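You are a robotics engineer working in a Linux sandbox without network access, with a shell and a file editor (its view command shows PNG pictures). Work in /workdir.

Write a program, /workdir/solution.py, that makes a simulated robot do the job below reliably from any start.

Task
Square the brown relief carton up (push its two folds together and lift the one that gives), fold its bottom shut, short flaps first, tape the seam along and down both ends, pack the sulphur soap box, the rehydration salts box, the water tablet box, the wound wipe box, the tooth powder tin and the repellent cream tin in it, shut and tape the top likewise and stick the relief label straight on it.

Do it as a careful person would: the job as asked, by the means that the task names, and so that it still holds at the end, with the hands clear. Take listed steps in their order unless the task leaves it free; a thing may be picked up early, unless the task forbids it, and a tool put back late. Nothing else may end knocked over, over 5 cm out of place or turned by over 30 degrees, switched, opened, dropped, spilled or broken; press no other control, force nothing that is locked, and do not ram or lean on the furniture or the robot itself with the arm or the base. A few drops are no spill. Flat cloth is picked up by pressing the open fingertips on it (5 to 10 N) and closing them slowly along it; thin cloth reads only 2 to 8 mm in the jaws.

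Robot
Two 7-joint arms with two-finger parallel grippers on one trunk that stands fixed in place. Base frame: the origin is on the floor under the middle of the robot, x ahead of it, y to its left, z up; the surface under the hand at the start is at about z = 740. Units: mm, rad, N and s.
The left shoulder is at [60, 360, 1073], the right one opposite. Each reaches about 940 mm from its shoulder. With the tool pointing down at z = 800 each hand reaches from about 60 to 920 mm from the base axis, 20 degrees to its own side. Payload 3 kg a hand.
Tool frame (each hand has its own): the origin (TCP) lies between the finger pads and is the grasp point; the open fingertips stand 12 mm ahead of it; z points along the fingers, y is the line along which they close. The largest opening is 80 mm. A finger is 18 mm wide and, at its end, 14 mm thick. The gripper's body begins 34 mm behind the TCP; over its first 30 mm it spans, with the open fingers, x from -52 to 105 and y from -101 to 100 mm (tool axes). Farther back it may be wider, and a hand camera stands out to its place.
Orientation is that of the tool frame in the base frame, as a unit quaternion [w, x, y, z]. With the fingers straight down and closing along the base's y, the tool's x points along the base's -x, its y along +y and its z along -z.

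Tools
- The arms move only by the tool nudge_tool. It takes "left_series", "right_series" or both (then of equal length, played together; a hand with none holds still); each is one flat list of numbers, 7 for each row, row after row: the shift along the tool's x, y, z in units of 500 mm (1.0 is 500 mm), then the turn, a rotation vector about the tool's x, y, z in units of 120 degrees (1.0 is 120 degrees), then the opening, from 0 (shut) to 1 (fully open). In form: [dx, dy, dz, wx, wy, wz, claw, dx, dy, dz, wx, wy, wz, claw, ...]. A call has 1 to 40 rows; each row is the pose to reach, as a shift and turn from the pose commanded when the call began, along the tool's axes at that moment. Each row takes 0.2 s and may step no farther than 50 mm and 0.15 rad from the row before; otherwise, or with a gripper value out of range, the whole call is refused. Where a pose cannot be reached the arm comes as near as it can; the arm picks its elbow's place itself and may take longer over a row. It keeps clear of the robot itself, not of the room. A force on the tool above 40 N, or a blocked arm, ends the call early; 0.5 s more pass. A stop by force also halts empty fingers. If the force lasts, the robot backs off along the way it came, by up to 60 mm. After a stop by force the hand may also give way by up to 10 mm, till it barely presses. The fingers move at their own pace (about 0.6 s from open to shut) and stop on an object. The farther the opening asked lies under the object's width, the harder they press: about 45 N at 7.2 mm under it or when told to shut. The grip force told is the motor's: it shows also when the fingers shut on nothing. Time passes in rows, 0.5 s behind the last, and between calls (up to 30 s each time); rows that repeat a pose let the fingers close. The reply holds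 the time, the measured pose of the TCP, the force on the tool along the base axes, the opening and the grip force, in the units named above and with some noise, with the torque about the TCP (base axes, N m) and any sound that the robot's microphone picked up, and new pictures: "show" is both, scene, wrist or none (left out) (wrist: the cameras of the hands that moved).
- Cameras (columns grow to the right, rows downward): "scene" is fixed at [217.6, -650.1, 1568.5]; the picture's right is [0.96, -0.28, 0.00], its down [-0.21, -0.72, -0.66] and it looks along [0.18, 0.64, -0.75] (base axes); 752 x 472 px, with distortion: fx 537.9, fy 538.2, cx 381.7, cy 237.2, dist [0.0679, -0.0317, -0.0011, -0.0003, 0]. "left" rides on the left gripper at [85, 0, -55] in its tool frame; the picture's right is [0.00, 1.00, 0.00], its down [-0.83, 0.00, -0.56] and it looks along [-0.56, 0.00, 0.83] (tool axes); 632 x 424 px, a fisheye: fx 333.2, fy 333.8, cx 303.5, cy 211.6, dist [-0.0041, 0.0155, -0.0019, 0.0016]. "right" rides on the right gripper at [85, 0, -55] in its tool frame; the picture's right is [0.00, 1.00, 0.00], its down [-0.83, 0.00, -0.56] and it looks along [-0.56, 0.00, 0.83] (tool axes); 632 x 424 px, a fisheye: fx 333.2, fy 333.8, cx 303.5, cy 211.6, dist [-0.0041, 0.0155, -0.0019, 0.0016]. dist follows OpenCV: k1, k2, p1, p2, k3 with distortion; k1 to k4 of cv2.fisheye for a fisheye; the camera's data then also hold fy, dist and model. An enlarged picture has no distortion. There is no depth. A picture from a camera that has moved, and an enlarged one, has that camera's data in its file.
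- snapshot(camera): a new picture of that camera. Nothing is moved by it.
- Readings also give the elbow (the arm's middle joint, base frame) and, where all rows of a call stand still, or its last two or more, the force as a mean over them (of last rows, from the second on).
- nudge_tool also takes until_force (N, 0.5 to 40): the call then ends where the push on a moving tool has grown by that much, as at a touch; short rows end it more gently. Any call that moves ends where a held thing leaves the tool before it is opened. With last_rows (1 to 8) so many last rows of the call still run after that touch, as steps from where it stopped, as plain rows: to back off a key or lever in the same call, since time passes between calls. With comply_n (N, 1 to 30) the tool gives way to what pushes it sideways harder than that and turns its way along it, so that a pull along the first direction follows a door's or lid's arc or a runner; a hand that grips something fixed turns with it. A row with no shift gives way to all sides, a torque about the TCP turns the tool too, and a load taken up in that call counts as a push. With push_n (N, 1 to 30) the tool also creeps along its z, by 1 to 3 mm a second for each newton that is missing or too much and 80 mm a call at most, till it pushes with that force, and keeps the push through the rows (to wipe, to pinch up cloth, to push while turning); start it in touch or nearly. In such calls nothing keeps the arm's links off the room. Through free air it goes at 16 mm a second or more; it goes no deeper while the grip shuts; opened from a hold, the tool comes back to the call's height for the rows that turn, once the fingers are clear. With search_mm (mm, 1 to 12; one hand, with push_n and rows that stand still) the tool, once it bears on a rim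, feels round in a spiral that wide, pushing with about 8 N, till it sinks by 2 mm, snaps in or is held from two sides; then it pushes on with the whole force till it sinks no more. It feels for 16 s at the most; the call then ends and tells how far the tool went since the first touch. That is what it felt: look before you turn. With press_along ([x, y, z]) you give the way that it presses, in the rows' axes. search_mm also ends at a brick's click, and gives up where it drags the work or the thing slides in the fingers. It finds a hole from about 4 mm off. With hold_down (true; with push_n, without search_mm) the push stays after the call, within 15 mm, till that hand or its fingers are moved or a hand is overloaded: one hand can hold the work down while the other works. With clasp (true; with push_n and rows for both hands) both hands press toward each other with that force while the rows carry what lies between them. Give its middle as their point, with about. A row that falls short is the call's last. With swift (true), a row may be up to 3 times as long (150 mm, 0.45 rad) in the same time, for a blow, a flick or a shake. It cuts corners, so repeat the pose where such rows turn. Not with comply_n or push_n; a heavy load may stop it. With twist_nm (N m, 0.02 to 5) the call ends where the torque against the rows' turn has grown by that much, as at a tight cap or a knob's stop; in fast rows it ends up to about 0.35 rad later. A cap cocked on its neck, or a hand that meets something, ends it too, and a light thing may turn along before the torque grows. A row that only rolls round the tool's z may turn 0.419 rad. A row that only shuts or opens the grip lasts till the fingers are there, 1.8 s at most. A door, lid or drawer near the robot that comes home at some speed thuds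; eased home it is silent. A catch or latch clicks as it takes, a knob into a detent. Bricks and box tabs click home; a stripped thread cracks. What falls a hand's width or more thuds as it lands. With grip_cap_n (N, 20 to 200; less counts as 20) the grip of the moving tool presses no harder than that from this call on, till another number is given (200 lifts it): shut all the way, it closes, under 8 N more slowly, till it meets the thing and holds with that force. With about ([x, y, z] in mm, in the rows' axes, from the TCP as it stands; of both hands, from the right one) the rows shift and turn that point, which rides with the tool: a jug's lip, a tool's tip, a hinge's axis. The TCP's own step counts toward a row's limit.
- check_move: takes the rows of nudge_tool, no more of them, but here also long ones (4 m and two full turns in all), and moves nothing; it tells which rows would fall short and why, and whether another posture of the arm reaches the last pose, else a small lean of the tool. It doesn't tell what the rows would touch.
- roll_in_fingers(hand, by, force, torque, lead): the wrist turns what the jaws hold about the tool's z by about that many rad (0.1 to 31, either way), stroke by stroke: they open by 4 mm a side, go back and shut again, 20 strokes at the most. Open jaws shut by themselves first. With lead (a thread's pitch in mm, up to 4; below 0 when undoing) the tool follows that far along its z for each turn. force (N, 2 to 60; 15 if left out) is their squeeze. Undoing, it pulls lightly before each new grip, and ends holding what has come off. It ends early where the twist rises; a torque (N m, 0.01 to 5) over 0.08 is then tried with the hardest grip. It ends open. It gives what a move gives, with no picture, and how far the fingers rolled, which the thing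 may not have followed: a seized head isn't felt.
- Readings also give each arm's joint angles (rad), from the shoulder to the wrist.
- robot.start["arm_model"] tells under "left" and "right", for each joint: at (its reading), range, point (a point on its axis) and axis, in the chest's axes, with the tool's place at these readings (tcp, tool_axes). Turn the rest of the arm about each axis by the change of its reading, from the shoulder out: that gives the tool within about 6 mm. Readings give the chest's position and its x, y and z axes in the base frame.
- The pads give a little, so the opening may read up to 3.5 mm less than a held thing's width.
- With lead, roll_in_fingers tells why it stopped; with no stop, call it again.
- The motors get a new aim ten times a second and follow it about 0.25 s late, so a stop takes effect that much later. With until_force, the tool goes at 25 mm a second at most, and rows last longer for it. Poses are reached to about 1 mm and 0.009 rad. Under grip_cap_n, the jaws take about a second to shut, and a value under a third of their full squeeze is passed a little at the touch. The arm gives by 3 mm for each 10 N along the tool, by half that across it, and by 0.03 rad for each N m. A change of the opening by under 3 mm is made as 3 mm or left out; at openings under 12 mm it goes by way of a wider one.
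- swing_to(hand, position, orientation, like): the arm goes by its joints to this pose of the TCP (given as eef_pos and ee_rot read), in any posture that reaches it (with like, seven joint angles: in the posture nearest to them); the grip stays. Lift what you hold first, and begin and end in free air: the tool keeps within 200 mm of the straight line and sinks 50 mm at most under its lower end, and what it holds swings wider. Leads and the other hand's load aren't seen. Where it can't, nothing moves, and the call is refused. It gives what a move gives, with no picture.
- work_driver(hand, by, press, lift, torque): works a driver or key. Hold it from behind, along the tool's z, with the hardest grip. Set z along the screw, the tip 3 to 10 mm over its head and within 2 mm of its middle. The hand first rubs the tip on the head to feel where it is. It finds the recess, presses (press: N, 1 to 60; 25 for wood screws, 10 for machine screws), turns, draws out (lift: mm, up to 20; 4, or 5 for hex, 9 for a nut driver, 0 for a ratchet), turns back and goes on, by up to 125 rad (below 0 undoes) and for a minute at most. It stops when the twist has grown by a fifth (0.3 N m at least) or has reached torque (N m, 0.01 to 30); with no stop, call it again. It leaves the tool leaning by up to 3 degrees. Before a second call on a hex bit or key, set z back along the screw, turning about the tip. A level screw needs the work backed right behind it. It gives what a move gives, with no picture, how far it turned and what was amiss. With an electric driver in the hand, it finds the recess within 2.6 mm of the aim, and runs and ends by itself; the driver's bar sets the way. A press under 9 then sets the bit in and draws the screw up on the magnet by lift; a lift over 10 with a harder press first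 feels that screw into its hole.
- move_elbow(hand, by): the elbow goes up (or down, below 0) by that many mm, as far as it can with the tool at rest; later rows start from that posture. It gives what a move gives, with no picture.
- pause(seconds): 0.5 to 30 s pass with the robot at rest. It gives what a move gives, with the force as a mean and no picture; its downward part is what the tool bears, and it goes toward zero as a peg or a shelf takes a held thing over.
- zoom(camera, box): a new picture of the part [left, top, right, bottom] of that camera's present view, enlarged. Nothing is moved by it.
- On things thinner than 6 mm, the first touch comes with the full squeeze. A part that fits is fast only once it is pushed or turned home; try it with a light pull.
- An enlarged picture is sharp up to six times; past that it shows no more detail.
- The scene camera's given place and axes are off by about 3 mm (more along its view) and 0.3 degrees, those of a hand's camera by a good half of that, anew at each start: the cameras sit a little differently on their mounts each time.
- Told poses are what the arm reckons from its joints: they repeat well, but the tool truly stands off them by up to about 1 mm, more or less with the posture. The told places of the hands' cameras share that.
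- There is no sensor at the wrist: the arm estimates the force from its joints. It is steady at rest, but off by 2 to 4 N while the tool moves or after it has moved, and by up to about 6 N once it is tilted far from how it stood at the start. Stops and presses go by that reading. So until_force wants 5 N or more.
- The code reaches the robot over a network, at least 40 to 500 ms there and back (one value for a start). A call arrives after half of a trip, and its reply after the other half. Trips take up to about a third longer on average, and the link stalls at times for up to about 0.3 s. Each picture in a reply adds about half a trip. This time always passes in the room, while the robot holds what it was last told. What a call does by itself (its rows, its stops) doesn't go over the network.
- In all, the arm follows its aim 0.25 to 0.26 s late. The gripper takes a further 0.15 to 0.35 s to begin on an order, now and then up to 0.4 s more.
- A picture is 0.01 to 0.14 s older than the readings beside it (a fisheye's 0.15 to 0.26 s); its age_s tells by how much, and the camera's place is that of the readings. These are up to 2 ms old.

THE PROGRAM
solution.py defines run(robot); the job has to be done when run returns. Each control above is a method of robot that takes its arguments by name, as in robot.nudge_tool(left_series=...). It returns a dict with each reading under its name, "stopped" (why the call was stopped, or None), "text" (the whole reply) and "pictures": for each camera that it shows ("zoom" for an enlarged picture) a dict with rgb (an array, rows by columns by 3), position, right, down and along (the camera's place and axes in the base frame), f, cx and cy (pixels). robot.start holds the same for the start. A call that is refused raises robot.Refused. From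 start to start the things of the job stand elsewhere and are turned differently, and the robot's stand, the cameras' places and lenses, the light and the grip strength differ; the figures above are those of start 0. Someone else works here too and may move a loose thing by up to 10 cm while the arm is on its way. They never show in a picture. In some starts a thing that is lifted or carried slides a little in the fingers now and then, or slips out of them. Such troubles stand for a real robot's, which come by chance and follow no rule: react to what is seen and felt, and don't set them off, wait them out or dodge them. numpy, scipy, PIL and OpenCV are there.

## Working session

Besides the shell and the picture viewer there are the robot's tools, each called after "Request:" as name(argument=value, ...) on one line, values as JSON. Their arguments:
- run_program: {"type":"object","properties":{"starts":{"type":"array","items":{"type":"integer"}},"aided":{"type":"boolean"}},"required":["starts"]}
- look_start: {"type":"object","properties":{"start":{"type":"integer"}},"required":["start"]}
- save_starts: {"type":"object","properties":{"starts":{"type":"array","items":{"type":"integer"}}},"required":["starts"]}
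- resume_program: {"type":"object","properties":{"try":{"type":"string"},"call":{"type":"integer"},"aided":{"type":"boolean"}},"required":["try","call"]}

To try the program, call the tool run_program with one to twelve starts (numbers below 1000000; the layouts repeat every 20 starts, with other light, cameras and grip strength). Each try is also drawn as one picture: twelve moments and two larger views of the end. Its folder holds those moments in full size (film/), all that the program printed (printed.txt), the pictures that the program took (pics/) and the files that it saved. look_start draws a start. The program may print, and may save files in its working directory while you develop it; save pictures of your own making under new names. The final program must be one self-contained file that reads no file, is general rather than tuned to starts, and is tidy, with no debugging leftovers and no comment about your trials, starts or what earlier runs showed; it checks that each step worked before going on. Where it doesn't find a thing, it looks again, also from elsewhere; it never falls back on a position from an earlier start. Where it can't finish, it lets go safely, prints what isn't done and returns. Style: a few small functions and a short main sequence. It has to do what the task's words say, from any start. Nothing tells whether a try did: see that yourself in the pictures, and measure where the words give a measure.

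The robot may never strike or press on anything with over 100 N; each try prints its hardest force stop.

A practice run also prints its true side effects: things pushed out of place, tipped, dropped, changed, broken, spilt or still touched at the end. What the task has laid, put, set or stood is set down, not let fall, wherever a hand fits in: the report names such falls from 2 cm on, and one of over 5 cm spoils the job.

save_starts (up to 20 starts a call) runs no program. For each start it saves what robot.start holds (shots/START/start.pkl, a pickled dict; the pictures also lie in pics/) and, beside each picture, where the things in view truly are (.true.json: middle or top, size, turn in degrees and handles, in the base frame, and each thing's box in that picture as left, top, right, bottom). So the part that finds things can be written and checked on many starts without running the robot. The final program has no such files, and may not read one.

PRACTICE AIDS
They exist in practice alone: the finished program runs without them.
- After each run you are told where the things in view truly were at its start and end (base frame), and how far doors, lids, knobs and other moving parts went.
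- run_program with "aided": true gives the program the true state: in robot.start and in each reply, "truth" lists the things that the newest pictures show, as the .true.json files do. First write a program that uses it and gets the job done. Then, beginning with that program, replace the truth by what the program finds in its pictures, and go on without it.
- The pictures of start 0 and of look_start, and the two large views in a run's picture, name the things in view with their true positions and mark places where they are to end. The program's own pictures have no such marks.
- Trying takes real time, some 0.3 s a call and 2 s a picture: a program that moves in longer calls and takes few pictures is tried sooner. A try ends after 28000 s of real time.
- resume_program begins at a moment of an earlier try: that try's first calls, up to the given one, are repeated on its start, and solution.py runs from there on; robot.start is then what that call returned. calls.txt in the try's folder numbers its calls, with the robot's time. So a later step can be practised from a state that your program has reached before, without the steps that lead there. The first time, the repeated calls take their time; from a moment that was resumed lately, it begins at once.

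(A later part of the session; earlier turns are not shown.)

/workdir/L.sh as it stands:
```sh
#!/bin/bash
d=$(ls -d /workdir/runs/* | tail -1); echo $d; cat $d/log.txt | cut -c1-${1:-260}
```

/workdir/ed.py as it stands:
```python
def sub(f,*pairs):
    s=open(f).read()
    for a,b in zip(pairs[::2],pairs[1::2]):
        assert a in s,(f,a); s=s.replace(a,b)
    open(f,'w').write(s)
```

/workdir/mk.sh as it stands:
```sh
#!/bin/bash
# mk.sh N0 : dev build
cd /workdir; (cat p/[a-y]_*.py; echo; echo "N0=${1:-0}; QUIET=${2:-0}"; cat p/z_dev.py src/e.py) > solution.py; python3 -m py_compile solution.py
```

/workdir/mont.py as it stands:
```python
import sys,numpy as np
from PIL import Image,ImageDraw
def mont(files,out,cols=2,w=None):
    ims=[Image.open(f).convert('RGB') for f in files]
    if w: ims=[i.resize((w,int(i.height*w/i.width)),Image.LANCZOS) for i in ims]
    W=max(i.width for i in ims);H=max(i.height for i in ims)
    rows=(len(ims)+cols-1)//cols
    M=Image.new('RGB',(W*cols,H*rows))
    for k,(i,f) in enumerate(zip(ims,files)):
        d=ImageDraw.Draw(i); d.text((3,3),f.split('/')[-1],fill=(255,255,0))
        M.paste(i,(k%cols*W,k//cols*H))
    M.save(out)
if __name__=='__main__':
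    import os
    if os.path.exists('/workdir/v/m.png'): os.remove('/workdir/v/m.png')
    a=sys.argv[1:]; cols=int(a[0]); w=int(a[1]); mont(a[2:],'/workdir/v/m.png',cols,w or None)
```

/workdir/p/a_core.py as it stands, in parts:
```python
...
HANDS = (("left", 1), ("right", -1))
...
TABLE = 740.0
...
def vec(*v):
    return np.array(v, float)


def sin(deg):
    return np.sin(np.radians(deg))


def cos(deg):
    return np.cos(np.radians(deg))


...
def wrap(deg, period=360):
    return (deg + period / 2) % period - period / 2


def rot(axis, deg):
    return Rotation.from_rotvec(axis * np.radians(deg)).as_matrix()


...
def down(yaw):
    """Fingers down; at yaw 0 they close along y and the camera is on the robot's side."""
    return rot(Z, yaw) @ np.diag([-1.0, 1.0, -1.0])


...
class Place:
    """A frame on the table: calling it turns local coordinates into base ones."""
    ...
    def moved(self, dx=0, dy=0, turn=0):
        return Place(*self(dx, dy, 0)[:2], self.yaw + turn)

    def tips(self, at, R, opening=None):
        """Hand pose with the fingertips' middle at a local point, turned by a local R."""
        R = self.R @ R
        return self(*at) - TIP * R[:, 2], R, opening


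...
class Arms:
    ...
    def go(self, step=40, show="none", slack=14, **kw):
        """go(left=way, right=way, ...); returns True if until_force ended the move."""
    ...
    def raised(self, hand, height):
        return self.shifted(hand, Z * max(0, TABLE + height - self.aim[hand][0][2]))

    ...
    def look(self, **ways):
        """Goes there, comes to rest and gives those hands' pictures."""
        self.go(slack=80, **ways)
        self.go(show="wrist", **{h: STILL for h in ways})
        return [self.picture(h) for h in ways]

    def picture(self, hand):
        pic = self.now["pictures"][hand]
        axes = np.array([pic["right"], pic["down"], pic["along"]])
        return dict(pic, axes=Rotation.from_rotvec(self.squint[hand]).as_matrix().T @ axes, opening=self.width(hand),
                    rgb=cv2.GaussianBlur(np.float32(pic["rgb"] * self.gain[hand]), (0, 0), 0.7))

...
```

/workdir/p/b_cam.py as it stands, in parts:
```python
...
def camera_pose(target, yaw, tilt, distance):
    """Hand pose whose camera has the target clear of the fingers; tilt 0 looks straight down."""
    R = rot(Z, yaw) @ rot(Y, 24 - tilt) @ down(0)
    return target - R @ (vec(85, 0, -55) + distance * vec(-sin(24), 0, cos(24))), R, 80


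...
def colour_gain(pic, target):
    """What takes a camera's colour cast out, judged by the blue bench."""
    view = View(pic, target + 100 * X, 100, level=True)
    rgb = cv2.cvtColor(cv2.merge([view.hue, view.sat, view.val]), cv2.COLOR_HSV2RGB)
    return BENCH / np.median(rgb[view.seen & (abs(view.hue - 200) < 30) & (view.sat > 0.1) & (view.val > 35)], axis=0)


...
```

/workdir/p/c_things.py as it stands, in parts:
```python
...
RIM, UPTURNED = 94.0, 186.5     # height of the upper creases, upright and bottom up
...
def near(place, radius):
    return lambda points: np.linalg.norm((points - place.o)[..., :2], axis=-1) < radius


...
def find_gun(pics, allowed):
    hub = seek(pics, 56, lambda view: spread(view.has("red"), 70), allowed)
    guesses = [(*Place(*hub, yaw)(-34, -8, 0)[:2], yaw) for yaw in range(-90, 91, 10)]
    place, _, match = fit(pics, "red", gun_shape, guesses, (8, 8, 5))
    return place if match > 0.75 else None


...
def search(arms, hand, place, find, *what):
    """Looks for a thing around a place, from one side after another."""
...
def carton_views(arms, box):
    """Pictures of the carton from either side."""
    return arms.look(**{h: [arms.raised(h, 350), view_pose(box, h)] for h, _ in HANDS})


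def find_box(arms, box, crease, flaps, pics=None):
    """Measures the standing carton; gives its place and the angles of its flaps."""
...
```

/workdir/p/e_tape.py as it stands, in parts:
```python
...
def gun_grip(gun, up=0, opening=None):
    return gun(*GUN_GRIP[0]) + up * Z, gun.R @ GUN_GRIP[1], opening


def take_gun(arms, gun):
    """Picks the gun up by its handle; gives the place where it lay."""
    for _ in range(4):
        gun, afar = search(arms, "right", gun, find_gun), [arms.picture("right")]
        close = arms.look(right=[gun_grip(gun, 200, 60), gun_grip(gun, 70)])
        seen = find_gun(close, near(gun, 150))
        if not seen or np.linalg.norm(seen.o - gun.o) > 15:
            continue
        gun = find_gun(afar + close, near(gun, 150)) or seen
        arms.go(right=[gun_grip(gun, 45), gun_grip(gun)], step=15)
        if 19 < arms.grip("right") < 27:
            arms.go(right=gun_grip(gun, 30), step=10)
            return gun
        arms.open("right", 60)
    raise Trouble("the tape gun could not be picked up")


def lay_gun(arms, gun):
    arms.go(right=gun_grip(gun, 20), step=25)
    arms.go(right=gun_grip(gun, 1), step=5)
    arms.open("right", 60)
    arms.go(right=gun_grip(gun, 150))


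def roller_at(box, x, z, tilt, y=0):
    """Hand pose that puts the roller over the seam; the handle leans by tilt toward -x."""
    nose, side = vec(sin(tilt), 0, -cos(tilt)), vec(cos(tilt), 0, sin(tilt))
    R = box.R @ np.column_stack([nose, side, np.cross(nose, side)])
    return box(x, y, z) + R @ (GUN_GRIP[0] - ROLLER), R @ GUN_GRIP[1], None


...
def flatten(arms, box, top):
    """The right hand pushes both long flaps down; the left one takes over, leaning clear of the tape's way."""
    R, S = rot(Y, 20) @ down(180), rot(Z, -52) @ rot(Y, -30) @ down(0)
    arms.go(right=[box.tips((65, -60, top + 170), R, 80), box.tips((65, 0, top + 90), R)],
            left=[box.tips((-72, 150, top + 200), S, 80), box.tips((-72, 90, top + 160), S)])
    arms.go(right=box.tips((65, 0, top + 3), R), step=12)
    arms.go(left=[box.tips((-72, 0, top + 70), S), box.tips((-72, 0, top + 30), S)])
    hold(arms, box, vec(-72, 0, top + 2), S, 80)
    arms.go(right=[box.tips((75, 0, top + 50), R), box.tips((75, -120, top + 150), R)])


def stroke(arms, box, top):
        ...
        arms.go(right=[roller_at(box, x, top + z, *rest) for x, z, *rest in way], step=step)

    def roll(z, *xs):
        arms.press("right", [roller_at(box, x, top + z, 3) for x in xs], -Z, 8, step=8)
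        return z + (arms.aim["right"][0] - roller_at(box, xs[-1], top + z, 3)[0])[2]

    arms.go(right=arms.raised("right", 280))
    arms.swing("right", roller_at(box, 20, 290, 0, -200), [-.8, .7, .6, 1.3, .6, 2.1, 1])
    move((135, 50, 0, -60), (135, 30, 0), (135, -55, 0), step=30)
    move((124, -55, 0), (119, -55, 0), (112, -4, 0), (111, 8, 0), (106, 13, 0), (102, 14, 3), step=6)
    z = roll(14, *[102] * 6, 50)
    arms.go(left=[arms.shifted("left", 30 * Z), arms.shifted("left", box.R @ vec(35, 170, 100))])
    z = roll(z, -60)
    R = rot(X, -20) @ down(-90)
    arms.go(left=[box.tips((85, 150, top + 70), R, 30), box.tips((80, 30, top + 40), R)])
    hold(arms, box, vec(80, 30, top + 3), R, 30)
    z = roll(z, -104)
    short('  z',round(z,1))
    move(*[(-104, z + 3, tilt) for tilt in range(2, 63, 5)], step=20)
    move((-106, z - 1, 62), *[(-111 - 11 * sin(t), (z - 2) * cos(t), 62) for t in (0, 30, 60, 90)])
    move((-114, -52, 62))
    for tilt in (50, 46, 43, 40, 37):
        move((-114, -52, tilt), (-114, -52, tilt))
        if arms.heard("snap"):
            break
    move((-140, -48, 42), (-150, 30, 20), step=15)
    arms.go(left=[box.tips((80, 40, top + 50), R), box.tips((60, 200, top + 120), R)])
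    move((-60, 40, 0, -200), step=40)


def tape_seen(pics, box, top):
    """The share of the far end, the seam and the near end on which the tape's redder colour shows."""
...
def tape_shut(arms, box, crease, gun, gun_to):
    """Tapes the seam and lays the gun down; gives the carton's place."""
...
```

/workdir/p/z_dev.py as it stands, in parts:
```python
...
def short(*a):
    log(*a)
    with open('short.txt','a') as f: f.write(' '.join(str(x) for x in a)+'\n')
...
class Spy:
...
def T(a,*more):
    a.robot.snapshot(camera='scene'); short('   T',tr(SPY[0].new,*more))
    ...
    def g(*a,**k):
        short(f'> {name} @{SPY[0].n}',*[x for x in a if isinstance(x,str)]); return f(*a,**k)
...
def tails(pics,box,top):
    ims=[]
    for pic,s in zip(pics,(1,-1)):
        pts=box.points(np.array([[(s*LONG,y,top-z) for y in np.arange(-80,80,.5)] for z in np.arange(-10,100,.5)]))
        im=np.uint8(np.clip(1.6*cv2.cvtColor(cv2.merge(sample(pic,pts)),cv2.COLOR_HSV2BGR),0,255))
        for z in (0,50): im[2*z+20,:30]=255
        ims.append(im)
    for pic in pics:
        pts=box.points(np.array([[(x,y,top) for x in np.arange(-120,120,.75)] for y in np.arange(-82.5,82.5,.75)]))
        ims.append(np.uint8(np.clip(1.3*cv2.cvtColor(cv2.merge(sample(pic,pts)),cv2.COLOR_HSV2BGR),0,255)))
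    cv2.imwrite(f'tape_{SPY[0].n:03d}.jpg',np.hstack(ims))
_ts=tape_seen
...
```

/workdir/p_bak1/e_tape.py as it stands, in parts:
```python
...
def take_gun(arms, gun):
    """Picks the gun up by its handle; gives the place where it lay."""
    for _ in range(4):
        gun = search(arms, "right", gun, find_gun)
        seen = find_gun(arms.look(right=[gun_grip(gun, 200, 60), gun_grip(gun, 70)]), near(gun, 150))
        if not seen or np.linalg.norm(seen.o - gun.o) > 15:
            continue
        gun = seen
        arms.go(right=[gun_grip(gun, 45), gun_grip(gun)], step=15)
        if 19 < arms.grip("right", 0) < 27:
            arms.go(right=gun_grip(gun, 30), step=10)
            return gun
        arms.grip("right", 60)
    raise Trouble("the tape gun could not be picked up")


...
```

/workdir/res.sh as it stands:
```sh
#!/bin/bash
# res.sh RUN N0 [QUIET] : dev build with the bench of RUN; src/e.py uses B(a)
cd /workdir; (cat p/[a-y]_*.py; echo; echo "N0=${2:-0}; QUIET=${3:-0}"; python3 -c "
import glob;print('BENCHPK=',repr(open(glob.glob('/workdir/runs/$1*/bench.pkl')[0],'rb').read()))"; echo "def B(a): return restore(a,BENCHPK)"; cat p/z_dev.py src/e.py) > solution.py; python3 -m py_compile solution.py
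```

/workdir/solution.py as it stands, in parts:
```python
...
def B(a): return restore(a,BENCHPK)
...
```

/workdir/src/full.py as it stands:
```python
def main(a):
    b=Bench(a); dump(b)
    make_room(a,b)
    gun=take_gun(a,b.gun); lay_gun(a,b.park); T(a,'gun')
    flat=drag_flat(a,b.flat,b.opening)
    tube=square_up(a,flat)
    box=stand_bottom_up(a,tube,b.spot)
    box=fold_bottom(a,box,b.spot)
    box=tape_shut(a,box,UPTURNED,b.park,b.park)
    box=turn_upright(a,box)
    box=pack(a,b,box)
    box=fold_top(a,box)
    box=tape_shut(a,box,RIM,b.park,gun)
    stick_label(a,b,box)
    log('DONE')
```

View /workdir/v/m.png

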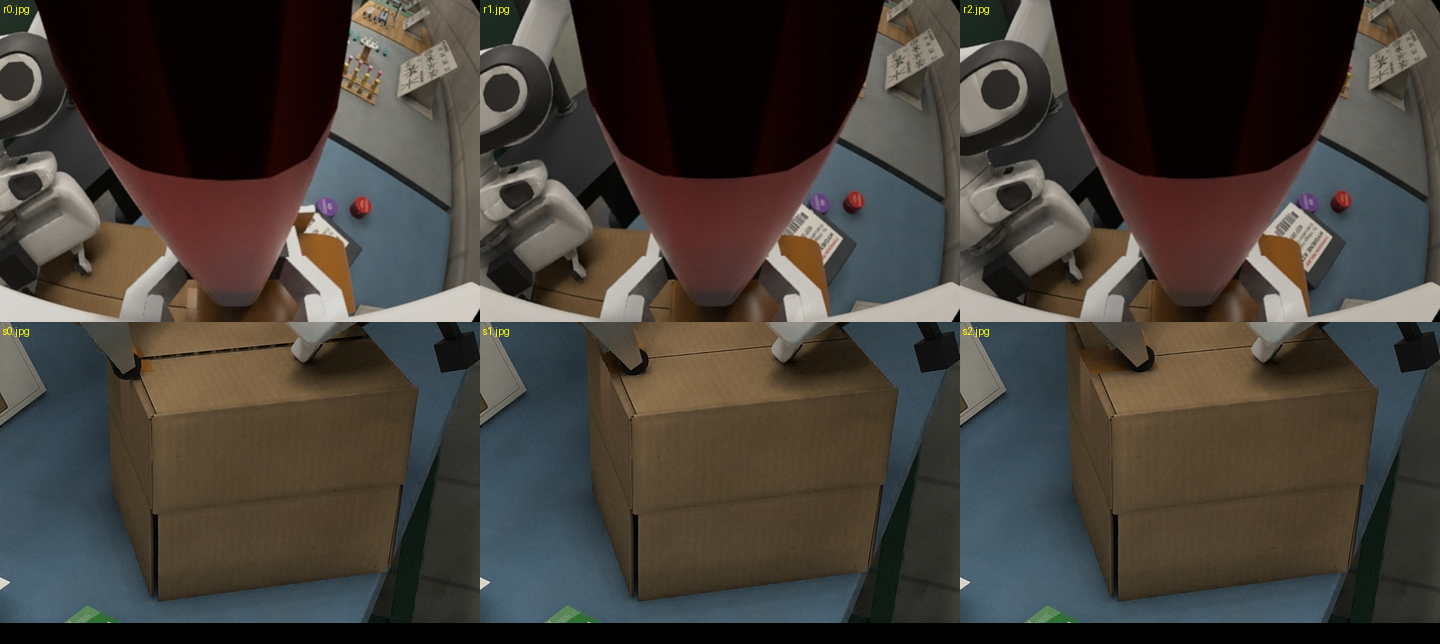

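```bash
cd /workdir && python3 - <<'E'
from ed import sub
sub('p/e_tape.py','''(112, -4, 0), (111, 8, 0), (106, 13, 0), (102, 14, 3), step=6)
    z = roll(14, *[102] * 6, 50)''','''(112, -4, 0), (110, 7, 0), (105, 13, 0), (99, 15, 2), (94, 14, 3), step=6)
    z = roll(14, *[94] * 6, 50)''',
'''        gun, afar = search(arms, "right", gun, find_gun), [arms.picture("right")]
        close = arms.look(right=[gun_grip(gun, 200, 60), gun_grip(gun, 70)])
        seen = find_gun(close, near(gun, 150))
        if not seen or np.linalg.norm(seen.o - gun.o) > 15:
            continue
        gun = find_gun(afar + close, near(gun, 150)) or seen
''','''        gun = search(arms, "right", gun, find_gun)
        seen = find_gun(arms.look(right=[gun_grip(gun, 200, 60), gun_grip(gun, 70)]), near(gun, 150))
        if not seen or np.linalg.norm(seen.o - gun.o) > 9 or abs(seen.yaw - gun.yaw) > 4:
            continue
''',
'''left=[box.tips((-72, 150, top + 200), S, 80), box.tips((-72, 90, top + 160), S)])''','''left=[box.tips((-64, 150, top + 200), S, 70), box.tips((-64, 90, top + 160), S)])''',
'''[box.tips((-72, 0, top + 70), S), box.tips((-72, 0, top + 30), S)]''','''[box.tips((-64, 0, top + 70), S), box.tips((-64, 0, top + 30), S)]''',
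'''vec(-72, 0, top + 2), S, 80)''','''vec(-64, 0, top + 2), S, 70)''')
E
cat > src/e.py <<'E'
def main(a):
    b=B(a); box=Place(459,-271,34.7)
    a.gain={h:colour_gain(p,vec(450,y,TABLE)) for h,p,y in zip(('left','right'),carton_views(a,box),(-100,-450))}; short(a.gain)
    tape_shut(a,box,UPTURNED,b.park,b.park); T(a,'gun')
E
./res.sh 086_start6 67 1
```

```text
(no output)
```

Request:
resume_program(try="086_start6", call=67, aided=true)

```text
start 6: the program ran to its end; ended at 262 s after 7 calls; force stops 0; side effects: relief carton back bottom is still touched; relief carton front bottom is still touched; picture: runs/089_start6/film.png
truly, at the start (base frame, mm): brown relief carton middle [471.0, -220.0, 742.0], turned -70.0 degrees; sulphur soap box middle [389.0, 59.0, 754.0], turned 168.0 degrees; brown relief carton inside top [434.0, -234.0, 838.0], turned -70.0 degrees; rehydration salts box middle [509.0, 73.0, 756.0], turned 154.0 degrees; water tablet box middle [388.0, 179.0, 752.0], turned -61.0 degrees; wound wipe box middle [517.0, -34.0, 755.0], turned 74.0 degrees; tooth powder tin middle [718.0, 177.0, 757.0], turned 107.0 degrees; repellent cream tin middle [639.0, 122.0, 754.0], turned -61.0 degrees; relief label middle [639.0, 7.0, 815.0], turned -103.0 degrees; label feeder middle [666.0, 1.0, 777.0], turned -103.0 degrees; brown relief carton left wall middle [466.0, -206.0, 749.0], turned to 2.0 degrees (shut 90.0, open 0.0); brown relief carton left top flap middle [551.0, -176.0, 749.0], turned to 0.0 degrees (shut 90.0, open 0.0); brown relief carton front top flap middle [559.0, -189.0, 742.0], turned to 0.0 degrees (shut 90.0, open 0.0); brown relief carton left bottom flap middle [381.0, -237.0, 749.0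], turned to 0.0 degrees (shut 90.0, open 0.0); brown relief carton front bottom flap middle [383.0, -252.0, 742.0], turned to 0.0 degrees (shut 90.0, open 0.0); brown relief carton back wall middle [535.0, -399.0, 752.0], turned to 178.0 degrees (shut 90.0, open 0.0)
truly, at the end (base frame, mm): brown relief carton middle [403.0, -192.0, 881.0], turned -146.0 degrees; sulphur soap box middle [389.0, 59.0, 754.0], turned 168.0 degrees; brown relief carton inside top [458.0, -272.0, 921.0], turned -146.0 degrees; rehydration salts box middle [509.0, 73.0, 756.0], turned 154.0 degrees; water tablet box middle [388.0, 179.0, 752.0], turned -61.0 degrees; wound wipe box middle [517.0, -34.0, 755.0], turned 74.0 degrees; tooth powder tin middle [718.0, 177.0, 757.0], turned 107.0 degrees; repellent cream tin middle [639.0, 122.0, 754.0], turned -61.0 degrees; relief label middle [639.0, 7.0, 815.0], turned -103.0 degrees; brown relief carton left bottom flap middle [512.0, -236.0, 923.0], turned to 89.6 degrees (shut 90.0, open 0.0); brown relief carton left wall middle [551.0, -209.0, 881.0], turned to 90.7 degrees (shut 90.0, open 0.0); brown relief carton back bottom flap middle [487.0, -311.0, 930.0], turned to 86.9 degrees (shut 90.0, open 0.0); brown relief carton front bottom flap middle [430.0, -232.0, 930.0], turned to 86.9 degrees (shut 90.0, open 0.0); brown relief carton back wall middle [514.0, -351.0, 881.0], turned to 89.3 degrees (shut 90.0, open 0.0); brown relief carton right bottom flap middle [406.0, -307.0, 924.0], turned to 89.6 degrees (shut 90.0, open 0.0); brown relief carton left top flap middle [551.0, -209.0, 791.0], turned to 0.0 degrees (shut 90.0, open 0.0)
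truly, parts that move: brown relief carton left wall turns from 90 (shut) to 0 (open) degrees: 2 at the start, 2 to 135 on the way, 90.7 at the end; brown relief carton left top flap turns from 90 (shut) to 0 (open) degrees: 0 at the start, 0 to 0 on the way, 0 at the end; brown relief carton front top flap turns from 90 (shut) to 0 (open) degrees: 0 at the start, 0 to 2.3 on the way, 2.1 at the end; brown relief carton left bottom flap turns from 90 (shut) to 0 (open) degrees: 0 at the start, 0 to 146.3 on the way, 89.6 at the end; brown relief carton front bottom flap turns from 90 (shut) to 0 (open) degrees: 0 at the start, 0 to 87.3 on the way, 86.9 at the end; brown relief carton back wall turns from 90 (shut) to 0 (open) degrees: 178 at the start, 45 to 178 on the way, 89.3 at the end; brown relief carton back bottom flap turns from 90 (shut) to 0 (open) degrees: 0 at the start, 0 to 88.9 on the way, 86.9 at the end; brown relief carton back top flap turns from 90 (shut) to 0 (open) degrees: 0 at the start, 0 to 0.7 on the way, 0.5 at the end
```

```bash
cd /workdir && ./L.sh 260; grep -A14 '^> flatten' runs/086_start6/log.txt | sed 's/ q\[[^]]*\]//g' | cut -c1-120
```

```text
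/workdir/runs/089_start6
68[252] l[330,-87,1228] F[0,0,1] r[460,-495,1227] F[-1,0,-4] 
69[253] l[330,-87,1228] F[0,0,1] r[460,-495,1227] F[-1,0,-4] 
{'left': array([0.6373101 , 0.66284341, 0.68001016]), 'right': array([1.01995934, 1.06710862, 1.09393636])}
> flatten @69
70[257] l[317,-172,1150] F[-1,2,2] r[541,-303,1122] F[-1,-3,-2] 
71[259] l[349,-232,1100] F[-1,1,3] r[516,-231,1030] F[-1,0,-3] 
72[261] r[517,-231,947] F[0,1,7] 
73[262] l[351,-234,1098] F[0,1,3] 
   73 TEXT ['left hand out of reach, approached as far as the arm can: row 1 (row 1: the arm would meet the other arm; short by 28.0 mm and 0.0 rad)']
TROUBLE 73 a pose was out of reach ['tape_shut:856', 'flatten:801']
> flatten @67
68[255] l[311,-177,1149] F[-1,1,2] r[540,-304,1122] F[2,2,-1] 
69[257] l[342,-237,1100] F[-1,1,1] r[515,-231,1031] F[1,0,-2] 
70[260] r[515,-231,946] F[1,-1,6] 
71[262] l[394,-312,971] F[0,1,2] 
72[263] l[394,-311,948] F[0,0,2] 
73[265] l[394,-312,942] F[0,1,14] 
74[267] r[591,-325,1090] F[1,-1,-3] 
75[270] r[423,-229,1182] F[0,0,0] 
76[271] r[423,-229,1182] F[0,1,-1] 
77[274] r[458,-497,1226] F[-1,-1,-2] 
78[274] r[459,-496,1227] F[-1,-2,-1] 
  fit@78 carton (459,-271,34.8) [0, 93, 97, 96, 93] 0.84 | C[403,-192,881] y-146 t90 I[458,-272,921] fbf 90 kbf 88 kw 89
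> take_gun @78
79[279] r[466,-658,1077] F[-1,-1,-3] 
```

```bash
cd /workdir && python3 - <<'E'
from ed import sub
sub('p/e_tape.py','''box.tips((65, -60, top + 170), R, 80), box.tips((65, 0, top + 90), R)''','''box.tips((80, -60, top + 170), R, 80), box.tips((80, 0, top + 90), R)''',
'''box.tips((65, 0, top + 3), R)''','''box.tips((80, 0, top + 3), R)''',
'''[box.tips((75, 0, top + 50), R), box.tips((75, -120, top + 150), R)]''','''[box.tips((90, 0, top + 50), R), box.tips((90, -120, top + 150), R)]''')
E
cat > src/e.py <<'E'
def main(a):
    b=B(a); box=Place(459,-271,34.7)
    tape_shut(a,box,UPTURNED,b.park,b.park); T(a,'gun')
E
./res.sh 086_start6 67 1
```

```text
(no output)
```

Request:
resume_program(try="086_start6", call=67, aided=true)

```text
start 6: the program ran to its end; ended at 360 s after 49 calls; force stops 0; side effects: none; picture: runs/090_start6/film.png
truly, at the start (base frame, mm): brown relief carton middle [471.0, -220.0, 742.0], turned -70.0 degrees; sulphur soap box middle [389.0, 59.0, 754.0], turned 168.0 degrees; brown relief carton inside top [434.0, -234.0, 838.0], turned -70.0 degrees; rehydration salts box middle [509.0, 73.0, 756.0], turned 154.0 degrees; water tablet box middle [388.0, 179.0, 752.0], turned -61.0 degrees; wound wipe box middle [517.0, -34.0, 755.0], turned 74.0 degrees; tooth powder tin middle [718.0, 177.0, 757.0], turned 107.0 degrees; repellent cream tin middle [639.0, 122.0, 754.0], turned -61.0 degrees; relief label middle [639.0, 7.0, 815.0], turned -103.0 degrees; label feeder middle [666.0, 1.0, 777.0], turned -103.0 degrees; brown relief carton left wall middle [466.0, -206.0, 749.0], turned to 2.0 degrees (shut 90.0, open 0.0); brown relief carton left top flap middle [551.0, -176.0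, 749.0], turned to 0.0 degrees (shut 90.0, open 0.0); brown relief carton front top flap middle [559.0, -189.0, 742.0], turned to 0.0 degrees (shut 90.0, open 0.0); brown relief carton left bottom flap middle [381.0, -237.0, 749.0], turned to 0.0 degrees (shut 90.0, open 0.0); brown relief carton front bottom flap middle [383.0, -252.0, 742.0], turned to 0.0 degrees (shut 90.0, open 0.0); brown relief carton back wall middle [535.0, -399.0, 752.0], turned to 178.0 degrees (shut 90.0, open 0.0)
truly, at the end (base frame, mm): brown relief carton middle [439.0, -174.0, 881.0], turned -138.0 degrees; sulphur soap box middle [389.0, 59.0, 754.0], turned 168.0 degrees; brown relief carton inside top [504.0, -247.0, 921.0], turned -138.0 degrees; rehydration salts box middle [509.0, 73.0, 756.0], turned 154.0 degrees; water tablet box middle [388.0, 179.0, 752.0], turned -61.0 degrees; wound wipe box middle [517.0, -34.0, 755.0], turned 74.0 degrees; tooth powder tin middle [718.0, 177.0, 757.0], turned 107.0 degrees; repellent cream tin middle [639.0, 122.0, 754.0], turned -61.0 degrees; relief label middle [639.0, 7.0, 815.0], turned -103.0 degrees; brown relief carton left bottom flap middle [553.0, -204.0, 923.0], turned to 90.0 degrees (shut 90.0, open 0.0); brown relief carton front bottom flap middle [471.0, -210.0, 927.0], turned to 90.3 degrees (shut 90.0, open 0.0); brown relief carton left wall middle [588.0, -171.0, 881.0], turned to 90.7 degrees (shut 90.0, open 0.0); brown relief carton back bottom flap middle [538.0, -281.0, 927.0], turned to 90.1 degrees (shut 90.0, open 0.0); brown relief carton right bottom flap middle [457.0, -288.0, 923.0], turned to 90.2 degrees (shut 90.0, open 0.0); brown relief carton right wall middle [421.0, -321.0, 881.0], turned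 to 90.7 degrees (shut 90.0, open 0.0); brown relief carton back wall middle [570.0, -317.0, 881.0], turned to 89.3 degrees (shut 90.0, open 0.0)
truly, parts that move: brown relief carton left wall turns from 90 (shut) to 0 (open) degrees: 2 at the start, 2 to 90.8 on the way, 90.7 at the end; brown relief carton left top flap turns from 90 (shut) to 0 (open) degrees: 0 at the start, 0 to 0 on the way, 0 at the end; brown relief carton front top flap turns from 90 (shut) to 0 (open) degrees: 0 at the start, -3.6 to 1.6 on the way, -1.3 at the end; brown relief carton left bottom flap turns from 90 (shut) to 0 (open) degrees: 0 at the start, 0 to 90 on the way, 90 at the end; brown relief carton front bottom flap turns from 90 (shut) to 0 (open) degrees: 0 at the start, 0 to 90.3 on the way, 90.3 at the end; brown relief carton back wall turns from 90 (shut) to 0 (open) degrees: 178 at the start, 89.2 to 178 on the way, 89.3 at the end; brown relief carton back bottom flap turns from 90 (shut) to 0 (open) degrees: 52.7 at the start, 52.7 to 90.2 on the way, 90.1 at the end; brown relief carton right bottom flap turns from 90 (shut) to 0 (open) degrees: 88.4 at the start, 88.4 to 90.2 on the way, 90.2 at the end
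```

```bash
cd /workdir && ./L.sh 200 | tail -48; ls runs/090*/
```

```text
81[284] r[468,-685,1053] F[2,-2,-2] 
  fit@81 gun (520,-726,0.2)  0.95 | 
82[287] r[475,-746,840] F[1,1,-1] 
83[288] r[475,-746,839] F[-1,0,-1] 
  fit@83 gun (518,-727,0.4)  0.88 | [517,-728,769] y0 t0
84[290] r[475,-746,769] F[-1,-1,-3] 
85[292] r[475,-746,770] F[-2,0,3] w22.0 
86[293] r[475,-746,799] F[1,1,-6] w22.0 
> stroke @86
87[295] r[475,-746,1018] F[-1,1,-7] w22.0 
88[299]S r[613,-402,1214] F[0,-3,-2] w22.0 
89[302] r[594,-171,1059] F[0,-5,-6] w22.0 
90[307] r[553,-200,1130] F[1,-4,-2] w22.0 
   90 TEXT ['heard: rip, rip']
91[310] r[517,-225,1127] F[-1,-3,4] w22.0 
   91 TEXT ['heard: rip']
92[312] l[333,-146,1033] F[-1,0,1] 
93[316] r[426,-288,1126] F[2,-2,4] w22.0 
   93 TEXT ['heard: rip, rip']
94[318] l[503,-194,977] F[-2,2,3] 
95[320] l[503,-194,945] F[-2,0,2] 
96[322] l[503,-195,942] F[-2,1,13] 
97[324] r[390,-312,1127] F[1,-3,4] w22.0 
   97 TEXT ['heard: rip']
  z 10.3
98[327] r[249,-407,1058] F[-1,-3,-4] w22.0 
99[328] r[233,-418,1048] F[-3,-6,4] w22.0 
100[330] r[236,-416,997] F[-18,-15,15] w27.7 
101[332] r[259,-400,1026] F[-16,-16,17] w29.0 
102[333] r[266,-396,1035] F[-18,-18,22] w29.0 
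103[334] r[274,-391,1040] F[-18,-18,24] w29.7 
104[335] r[280,-387,1047] F[-20,-20,27] w29.7 
105[336] r[288,-382,1052] F[-21,-18,28] w29.9 
106[339] r[306,-368,1144] F[0,-6,-4] w22.0 
   106 TEXT ['heard: snap']
107[341] l[390,-65,1056] F[0,2,1] 
108[343] r[546,-446,1152] F[1,-5,-3] w22.0 
109[347] r[471,-744,969] F[-1,0,-3] w22.0 
> lay_gun @109
110[349] r[470,-744,789] F[-2,-1,-5] w22.0 
111[350] r[470,-743,770] F[-2,0,-4] w22.0 
112[352] r[470,-744,769] F[0,0,-1] 
113[354] r[470,-744,918] F[-1,0,-2] 
114[358] l[572,-55,1164] F[-1,0,0] r[334,-482,1168] F[0,-2,0] 
115[358] l[572,-55,1164] F[-1,0,1] r[334,-482,1168] F[-1,-2,-2] 
  fit@115 carton (504,-244,41.6) [0, 100, 98, 99, 100] 0.98 | C[439,-174,881] y-138 t90 I[504,-247,921] fbf 90 kbf 90 kw 89 lbf 90 lw 91 rbf 90 rw 91
  tape (np.float64(1.0), np.float64(1.0), np.float64(0.0))
TROUBLE 115 the tape does not lie as it should ['tape_shut:868']
calls.txt
film
film.png
fit_078_carton.jpg
fit_081_gun.jpg
fit_083_gun.jpg
fit_115_carton.jpg
log.txt
pics
printed.txt
short.txt
solution.py
tape_115.jpg
```

```bash
cd /workdir && cat >> p/z_dev.py <<'E'
def ZS(a,p,name,half=60):
    pic=a.robot.r.snapshot(camera='scene')['pictures']['scene']
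    c=np.array([pic['right'],pic['down'],pic['along']])@(p-pic['position']); u,v=c[:2]/c[2]*pic['f']+[pic['cx'],pic['cy']]
    z=a.robot.r.zoom(camera='scene',box=[int(u-half),int(max(0,v-half*.75)),int(u+half),int(max(0,v-half*.75)+half*1.5)])['pictures']['zoom']; a.robot.n+=2
    cv2.imwrite(f'z_{name}.jpg',z['rgb'][...,::-1])
E
cat > src/e.py <<'E'
def main(a):
    b=B(a); box=Place(459,-271,34.8).moved(0,5); top=UPTURNED+3; arms=a; z=10.3
    def move(*way, step=12):
        arms.go(right=[roller_at(box, x, top + z, *rest) for x, z, *rest in way], step=step)
    p=box(-111,0,top)
    ZS(a,p,0)
    move(*[(-104, z + 3, tilt) for tilt in range(2, 63, 5)], step=20); ZS(a,p,1)
    move((-106, z - 1, 62), (-111,z-2,62)); ZS(a,p,2)
    move(*[(-111 - 11 * sin(t), (z - 2) * cos(t), 62) for t in (30, 60, 90)]); ZS(a,p,3)
    move((-120,-10,62)); ZS(a,p,4)
    move((-119,-20,62)); ZS(a,p,5)
E
./res.sh 086_start6 97 1
```

```text
(no output)
```

Request:
resume_program(try="090_start6", call=97)

```text
start 6: the program ran to its end; ended at 333 s after 17 calls; force stops 0; side effects: relief carton front bottom is still touched; relief gun is still touched; picture: runs/091_start6/film.png
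truly, at the start (base frame, mm): brown relief carton middle [471.0, -220.0, 742.0], turned -70.0 degrees; sulphur soap box middle [389.0, 59.0, 754.0], turned 168.0 degrees; brown relief carton inside top [434.0, -234.0, 838.0], turned -70.0 degrees; rehydration salts box middle [509.0, 73.0, 756.0], turned 154.0 degrees; water tablet box middle [388.0, 179.0, 752.0], turned -61.0 degrees; wound wipe box middle [517.0, -34.0, 755.0], turned 74.0 degrees; tooth powder tin middle [718.0, 177.0, 757.0], turned 107.0 degrees; repellent cream tin middle [639.0, 122.0, 754.0], turned -61.0 degrees; relief label middle [639.0, 7.0, 815.0], turned -103.0 degrees; label feeder middle [666.0, 1.0, 777.0], turned -103.0 degrees; brown relief carton left wall middle [466.0, -206.0, 749.0], turned to 2.0 degrees (shut 90.0, open 0.0); brown relief carton left top flap middle [551.0, -176.0, 749.0], turned to 0.0 degrees (shut 90.0, open 0.0); brown relief carton front top flap middle [559.0, -189.0, 742.0], turned to 0.0 degrees (shut 90.0, open 0.0); brown relief carton left bottom flap middle [381.0, -237.0, 749.0], turned to 0.0 degrees (shut 90.0, open 0.0); brown relief carton front bottom flap middle [383.0, -252.0, 742.0], turned to 0.0 degrees (shut 90.0, open 0.0); brown relief carton back wall middle [535.0, -399.0, 752.0], turned to 178.0 degrees (shut 90.0, open 0.0)
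truly, at the end (base frame, mm): brown relief carton middle [409.0, -190.0, 881.0], turned -145.0 degrees; sulphur soap box middle [389.0, 59.0, 754.0], turned 168.0 degrees; brown relief carton inside top [464.0, -270.0, 921.0], turned -145.0 degrees; rehydration salts box middle [509.0, 73.0, 756.0], turned 154.0 degrees; water tablet box middle [388.0, 179.0, 752.0], turned -61.0 degrees; wound wipe box middle [517.0, -34.0, 755.0], turned 74.0 degrees; tooth powder tin middle [718.0, 177.0, 757.0], turned 107.0 degrees; repellent cream tin middle [639.0, 122.0, 754.0], turned -61.0 degrees; relief label middle [639.0, 7.0, 815.0], turned -103.0 degrees; brown relief carton left bottom flap middle [518.0, -233.0, 923.0], turned to 90.0 degrees (shut 90.0, open 0.0); red tape gun middle [269.0, -397.0, 1030.0], turned 35.0 degrees; brown relief carton left wall middle [557.0, -205.0, 881.0], turned to 90.7 degrees (shut 90.0, open 0.0); brown relief carton front bottom flap middle [437.0, -230.0, 927.0], turned to 90.3 degrees (shut 90.0, open 0.0); brown relief carton back bottom flap middle [494.0, -308.0, 927.0], turned to 90.2 degrees (shut 90.0, open 0.0); brown relief carton right bottom flap middle [413.0, -305.0, 923.0], turned to 90.0 degrees (shut 90.0, open 0.0); brown relief carton left top flap middle [557.0, -205.0, 791.0], turned to 0.0 degrees (shut 90.0, open 0.0)
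truly, parts that move: brown relief carton left wall turns from 90 (shut) to 0 (open) degrees: 2 at the start, 2 to 90.8 on the way, 90.7 at the end; brown relief carton left top flap turns from 90 (shut) to 0 (open) degrees: 0 at the start, 0 to 0 on the way, 0 at the end; brown relief carton front top flap turns from 90 (shut) to 0 (open) degrees: 0 at the start, 0 to 1.6 on the way, 1.6 at the end; brown relief carton left bottom flap turns from 90 (shut) to 0 (open) degrees: 0 at the start, 0 to 90 on the way, 90 at the end; brown relief carton front bottom flap turns from 90 (shut) to 0 (open) degrees: 0 at the start, 0 to 90.3 on the way, 90.3 at the end; brown relief carton back wall turns from 90 (shut) to 0 (open) degrees: 178 at the start, 89.2 to 178 on the way, 89.3 at the end; brown relief carton back bottom flap turns from 90 (shut) to 0 (open) degrees: 52.7 at the start, 52.7 to 90.3 on the way, 90.2 at the end; brown relief carton right bottom flap turns from 90 (shut) to 0 (open) degrees: 88.4 at the start, 88.4 to 90 on the way, 90 at the end
```

```bash
cd /workdir && ./L.sh 200 | tail -48; python3 mont.py 3 480 runs/091*/z_*.jpg
```

```text
/workdir/runs/091_start6
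100[327] r[249,-411,1057] F[0,-3,-2] w22.0 
103[329] r[244,-415,1053] F[0,-3,3] w22.0 
106[330] r[233,-422,1046] F[-4,-6,8] w22.0 
109[332] r[233,-422,1038] F[-12,-14,16] w22.7 
112[333] r[233,-424,1028] F[-20,-19,20] w23.8 
```

View /workdir/v/m.png

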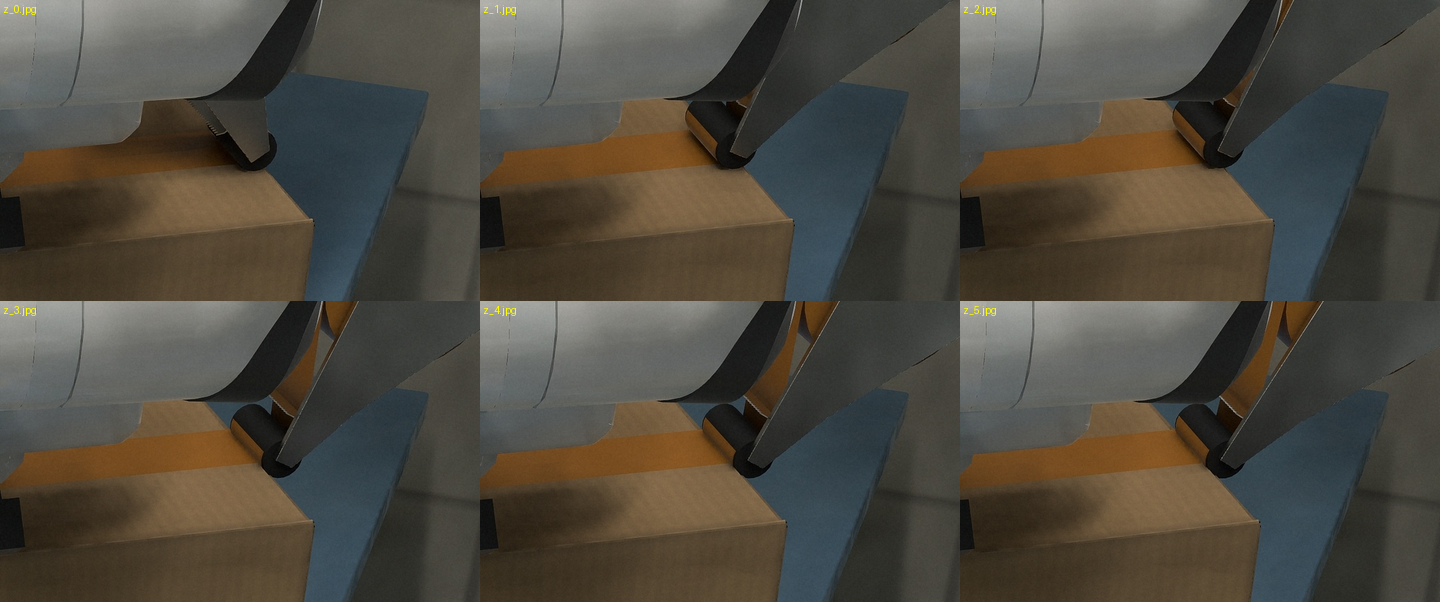

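```bash
cd /workdir && python3 - <<'E'
from ed import sub
sub('p/e_tape.py','''    move((-106, z - 1, 62), *[(-111 - 11 * sin(t), (z - 2) * cos(t), 62) for t in (0, 30, 60, 90)])
    move((-114, -52, 62))
    for tilt in (50, 46, 43, 40, 37):
        move((-114, -52, tilt), (-114, -52, tilt))
''','''    move(*[(x, dz + z - 10, 62) for x, dz in ((-106, 9), (-113, 10), (-121, 9), (-127, 3), (-126, -4), (-121, -9))], step=6)
    move((-117, -18, 62), (-115, -42, 62), step=6)
    for tilt in (50, 46, 43, 40, 37, 34, 31):
        move((-115, -45, tilt), (-115, -45, tilt))
''')
E
cat > src/e.py <<'E'
def main(a):
    b=B(a); box=Place(459,-271,34.8).moved(0,5); top=UPTURNED+3; arms=a; z=10.3; crease=UPTURNED
    def move(*way, step=12):
        arms.go(right=[roller_at(box, x, top + z, *rest) for x, z, *rest in way], step=step)
    R = rot(X, -20) @ down(-90)
E
sed -n '/short(.  z/,/move((-60, 40/p' p/e_tape.py >> src/e.py
cat >> src/e.py <<'E'
    arms.go(right=gun_grip(b.park, 200))
    lay_gun(arms, b.park)
    pics = arms.look(**{h: [arms.raised(h, 350), camera_pose(box(s * 90, 0, crease - 30), box.yaw - 50 - s * 88, 42, 400)]
                        for h, s in HANDS})
    box, flaps = find_box(arms, box, crease, (90, 90, 90, 90), pics)
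    short('  tape',tape_seen(pics, box, crease + 3))
E
./res.sh 086_start6 97 1
```

```text
(no output)
```

Request:
resume_program(try="090_start6", call=97)

```text
start 6: the program ran to its end; ended at 361 s after 16 calls; force stops 0; side effects: none; picture: runs/092_start6/film.png
truly, at the start (base frame, mm): brown relief carton middle [471.0, -220.0, 742.0], turned -70.0 degrees; sulphur soap box middle [389.0, 59.0, 754.0], turned 168.0 degrees; brown relief carton inside top [434.0, -234.0, 838.0], turned -70.0 degrees; rehydration salts box middle [509.0, 73.0, 756.0], turned 154.0 degrees; water tablet box middle [388.0, 179.0, 752.0], turned -61.0 degrees; wound wipe box middle [517.0, -34.0, 755.0], turned 74.0 degrees; tooth powder tin middle [718.0, 177.0, 757.0], turned 107.0 degrees; repellent cream tin middle [639.0, 122.0, 754.0], turned -61.0 degrees; relief label middle [639.0, 7.0, 815.0], turned -103.0 degrees; label feeder middle [666.0, 1.0, 777.0], turned -103.0 degrees; brown relief carton left wall middle [466.0, -206.0, 749.0], turned to 2.0 degrees (shut 90.0, open 0.0); brown relief carton left top flap middle [551.0, -176.0, 749.0], turned to 0.0 degrees (shut 90.0, open 0.0); brown relief carton front top flap middle [559.0, -189.0, 742.0], turned to 0.0 degrees (shut 90.0, open 0.0); brown relief carton left bottom flap middle [381.0, -237.0, 749.0], turned to 0.0 degrees (shut 90.0, open 0.0); brown relief carton front bottom flap middle [383.0, -252.0, 742.0], turned to 0.0 degrees (shut 90.0, open 0.0); brown relief carton back wall middle [535.0, -399.0, 752.0], turned to 178.0 degrees (shut 90.0, open 0.0)
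truly, at the end (base frame, mm): brown relief carton middle [403.0, -193.0, 881.0], turned -145.0 degrees; sulphur soap box middle [389.0, 59.0, 754.0], turned 168.0 degrees; brown relief carton inside top [459.0, -272.0, 921.0], turned -145.0 degrees; rehydration salts box middle [509.0, 73.0, 756.0], turned 154.0 degrees; water tablet box middle [388.0, 179.0, 752.0], turned -61.0 degrees; wound wipe box middle [517.0, -34.0, 755.0], turned 74.0 degrees; tooth powder tin middle [718.0, 177.0, 757.0], turned 107.0 degrees; repellent cream tin middle [639.0, 122.0, 754.0], turned -61.0 degrees; relief label middle [639.0, 7.0, 815.0], turned -103.0 degrees; brown relief carton left bottom flap middle [512.0, -235.0, 923.0], turned to 90.0 degrees (shut 90.0, open 0.0); brown relief carton right bottom flap middle [408.0, -308.0, 923.0], turned to 90.0 degrees (shut 90.0, open 0.0); brown relief carton left wall middle [551.0, -207.0, 881.0], turned to 90.7 degrees (shut 90.0, open 0.0); brown relief carton right wall middle [369.0, -336.0, 881.0], turned to 90.7 degrees (shut 90.0, open 0.0); brown relief carton front bottom flap middle [431.0, -233.0, 927.0], turned to 90.2 degrees (shut 90.0, open 0.0); brown relief carton back bottom flap middle [489.0, -311.0, 927.0], turned to 90.1 degrees (shut 90.0, open 0.0); brown relief carton back wall middle [517.0, -350.0, 881.0], turned to 89.3 degrees (shut 90.0, open 0.0)
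truly, parts that move: brown relief carton left wall turns from 90 (shut) to 0 (open) degrees: 2 at the start, 2 to 90.7 on the way, 90.7 at the end; brown relief carton left top flap turns from 90 (shut) to 0 (open) degrees: 0 at the start, 0 to 0 on the way, 0 at the end; brown relief carton front top flap turns from 90 (shut) to 0 (open) degrees: 0 at the start, 0 to 1.8 on the way, 1.8 at the end; brown relief carton left bottom flap turns from 90 (shut) to 0 (open) degrees: 0 at the start, 0 to 90 on the way, 90 at the end; brown relief carton front bottom flap turns from 90 (shut) to 0 (open) degrees: 0 at the start, 0 to 90.2 on the way, 90.2 at the end; brown relief carton back wall turns from 90 (shut) to 0 (open) degrees: 178 at the start, 89.3 to 178 on the way, 89.3 at the end; brown relief carton back bottom flap turns from 90 (shut) to 0 (open) degrees: 90.2 at the start, 90.1 to 90.2 on the way, 90.1 at the end; brown relief carton right bottom flap turns from 90 (shut) to 0 (open) degrees: 90 at the start, 90 to 90 on the way, 90 at the end
```

```bash
cd /workdir && ./L.sh 200 | tail -48; cp runs/092*/tape_*.jpg v/t.jpg
```

```text
/workdir/runs/092_start6
  z 10.3
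98[327] r[249,-411,1057] F[-1,-3,-3] w22.0 
99[330] r[234,-422,1035] F[-4,-7,-2] w22.0 
   99 TEXT ['heard: rip']
100[332] r[238,-419,1002] F[-5,-7,-4] w22.2 
   100 TEXT ['heard: rip']
101[334] r[261,-402,1027] F[-6,-7,-3] w22.2 
102[335] r[270,-396,1034] F[-4,-6,-3] w22.2 
103[336] r[276,-392,1040] F[-4,-8,-4] w22.2 
   103 TEXT ['heard: snap']
104[338] r[307,-371,1143] F[0,-5,-3] w22.0 
105[341] l[389,-65,1054] F[1,0,2] 
106[343] r[548,-446,1153] F[2,-4,-3] w22.0 
107[347] r[476,-746,970] F[-2,-2,-6] w22.0 
> lay_gun @107
108[350] r[476,-746,790] F[-2,0,-7] w22.0 
109[351] r[476,-746,771] F[-1,-1,-6] w22.0 
110[353] r[476,-746,771] F[-1,-3,-2] 
111[355] r[476,-745,920] F[-2,0,0] 
112[360] l[569,-51,1160] F[-1,0,1] r[333,-481,1167] F[-3,-2,0] 
113[360] l[569,-51,1160] F[-1,0,1] r[333,-481,1167] F[-3,-1,0] 
  fit@113 carton (460,-271,35.0) [-1, 91, 99, 98, 96] 0.98 | 
  tape (np.float64(1.0), np.float64(1.0), np.float64(1.0))
```

View /workdir/v/t.jpg

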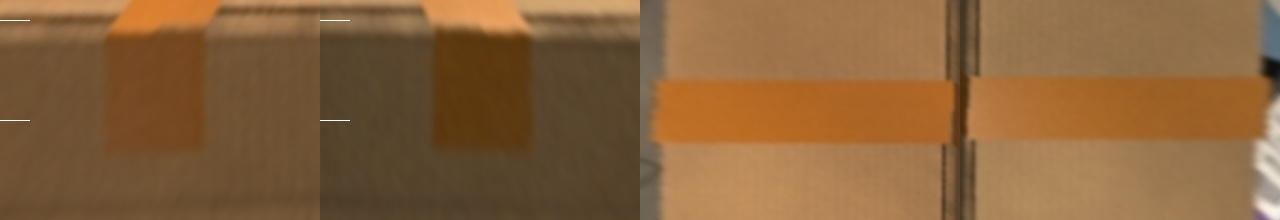

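```bash
cd /workdir && python3 - <<'E'
from ed import sub
sub('p/e_tape.py','''(135, -55, 0), step=30)
    move((124, -55, 0), (119, -55, 0),''','''(135, -44, 0), step=30)
    move((124, -44, 0), (119, -44, 0),''',
'''move((-117, -18, 62), (-115, -42, 62), step=6)''','''move((-117, -18, 62), (-115, -31, 62), step=6)''',
'''move((-115, -45, tilt), (-115, -45, tilt))''','''move((-115, -34, tilt), (-115, -34, tilt))''',
'''move((-140, -48, 42),''','''move((-140, -34, 42),''')
sub('p/z_dev.py','''    cv2.imwrite(f'tape_''','''    def red(im): h,s,v=cv2.split(cv2.cvtColor(np.float32(im),cv2.COLOR_BGR2HSV)); return s*(1-wrap(h)/60)
    out=[]
    for im in ims[:2]:
        r=red(im); c=r[:,135:185].mean(1)-r[:,np.r_[60:90,230:260]].mean(1); d=c[60:210]; g=d[:-6]-d[6:]; out.append(round((g.argmax()+63)/2-13))
    for im,sl in ((ims[2],slice(220,290)),(ims[3],slice(30,100))):
        r=red(im)[:,sl].mean(1); k=np.convolve(r,np.ones(64),'same'); out.append(round((k[60:160].argmax()+60)*.75-82.5-.4,1))
    short('  tails,centre',out)
    cv2.imwrite(f'tape_''')
E
cp src/full.py src/e.py; ./mk.sh 0 1
```

```text
(no output)
```

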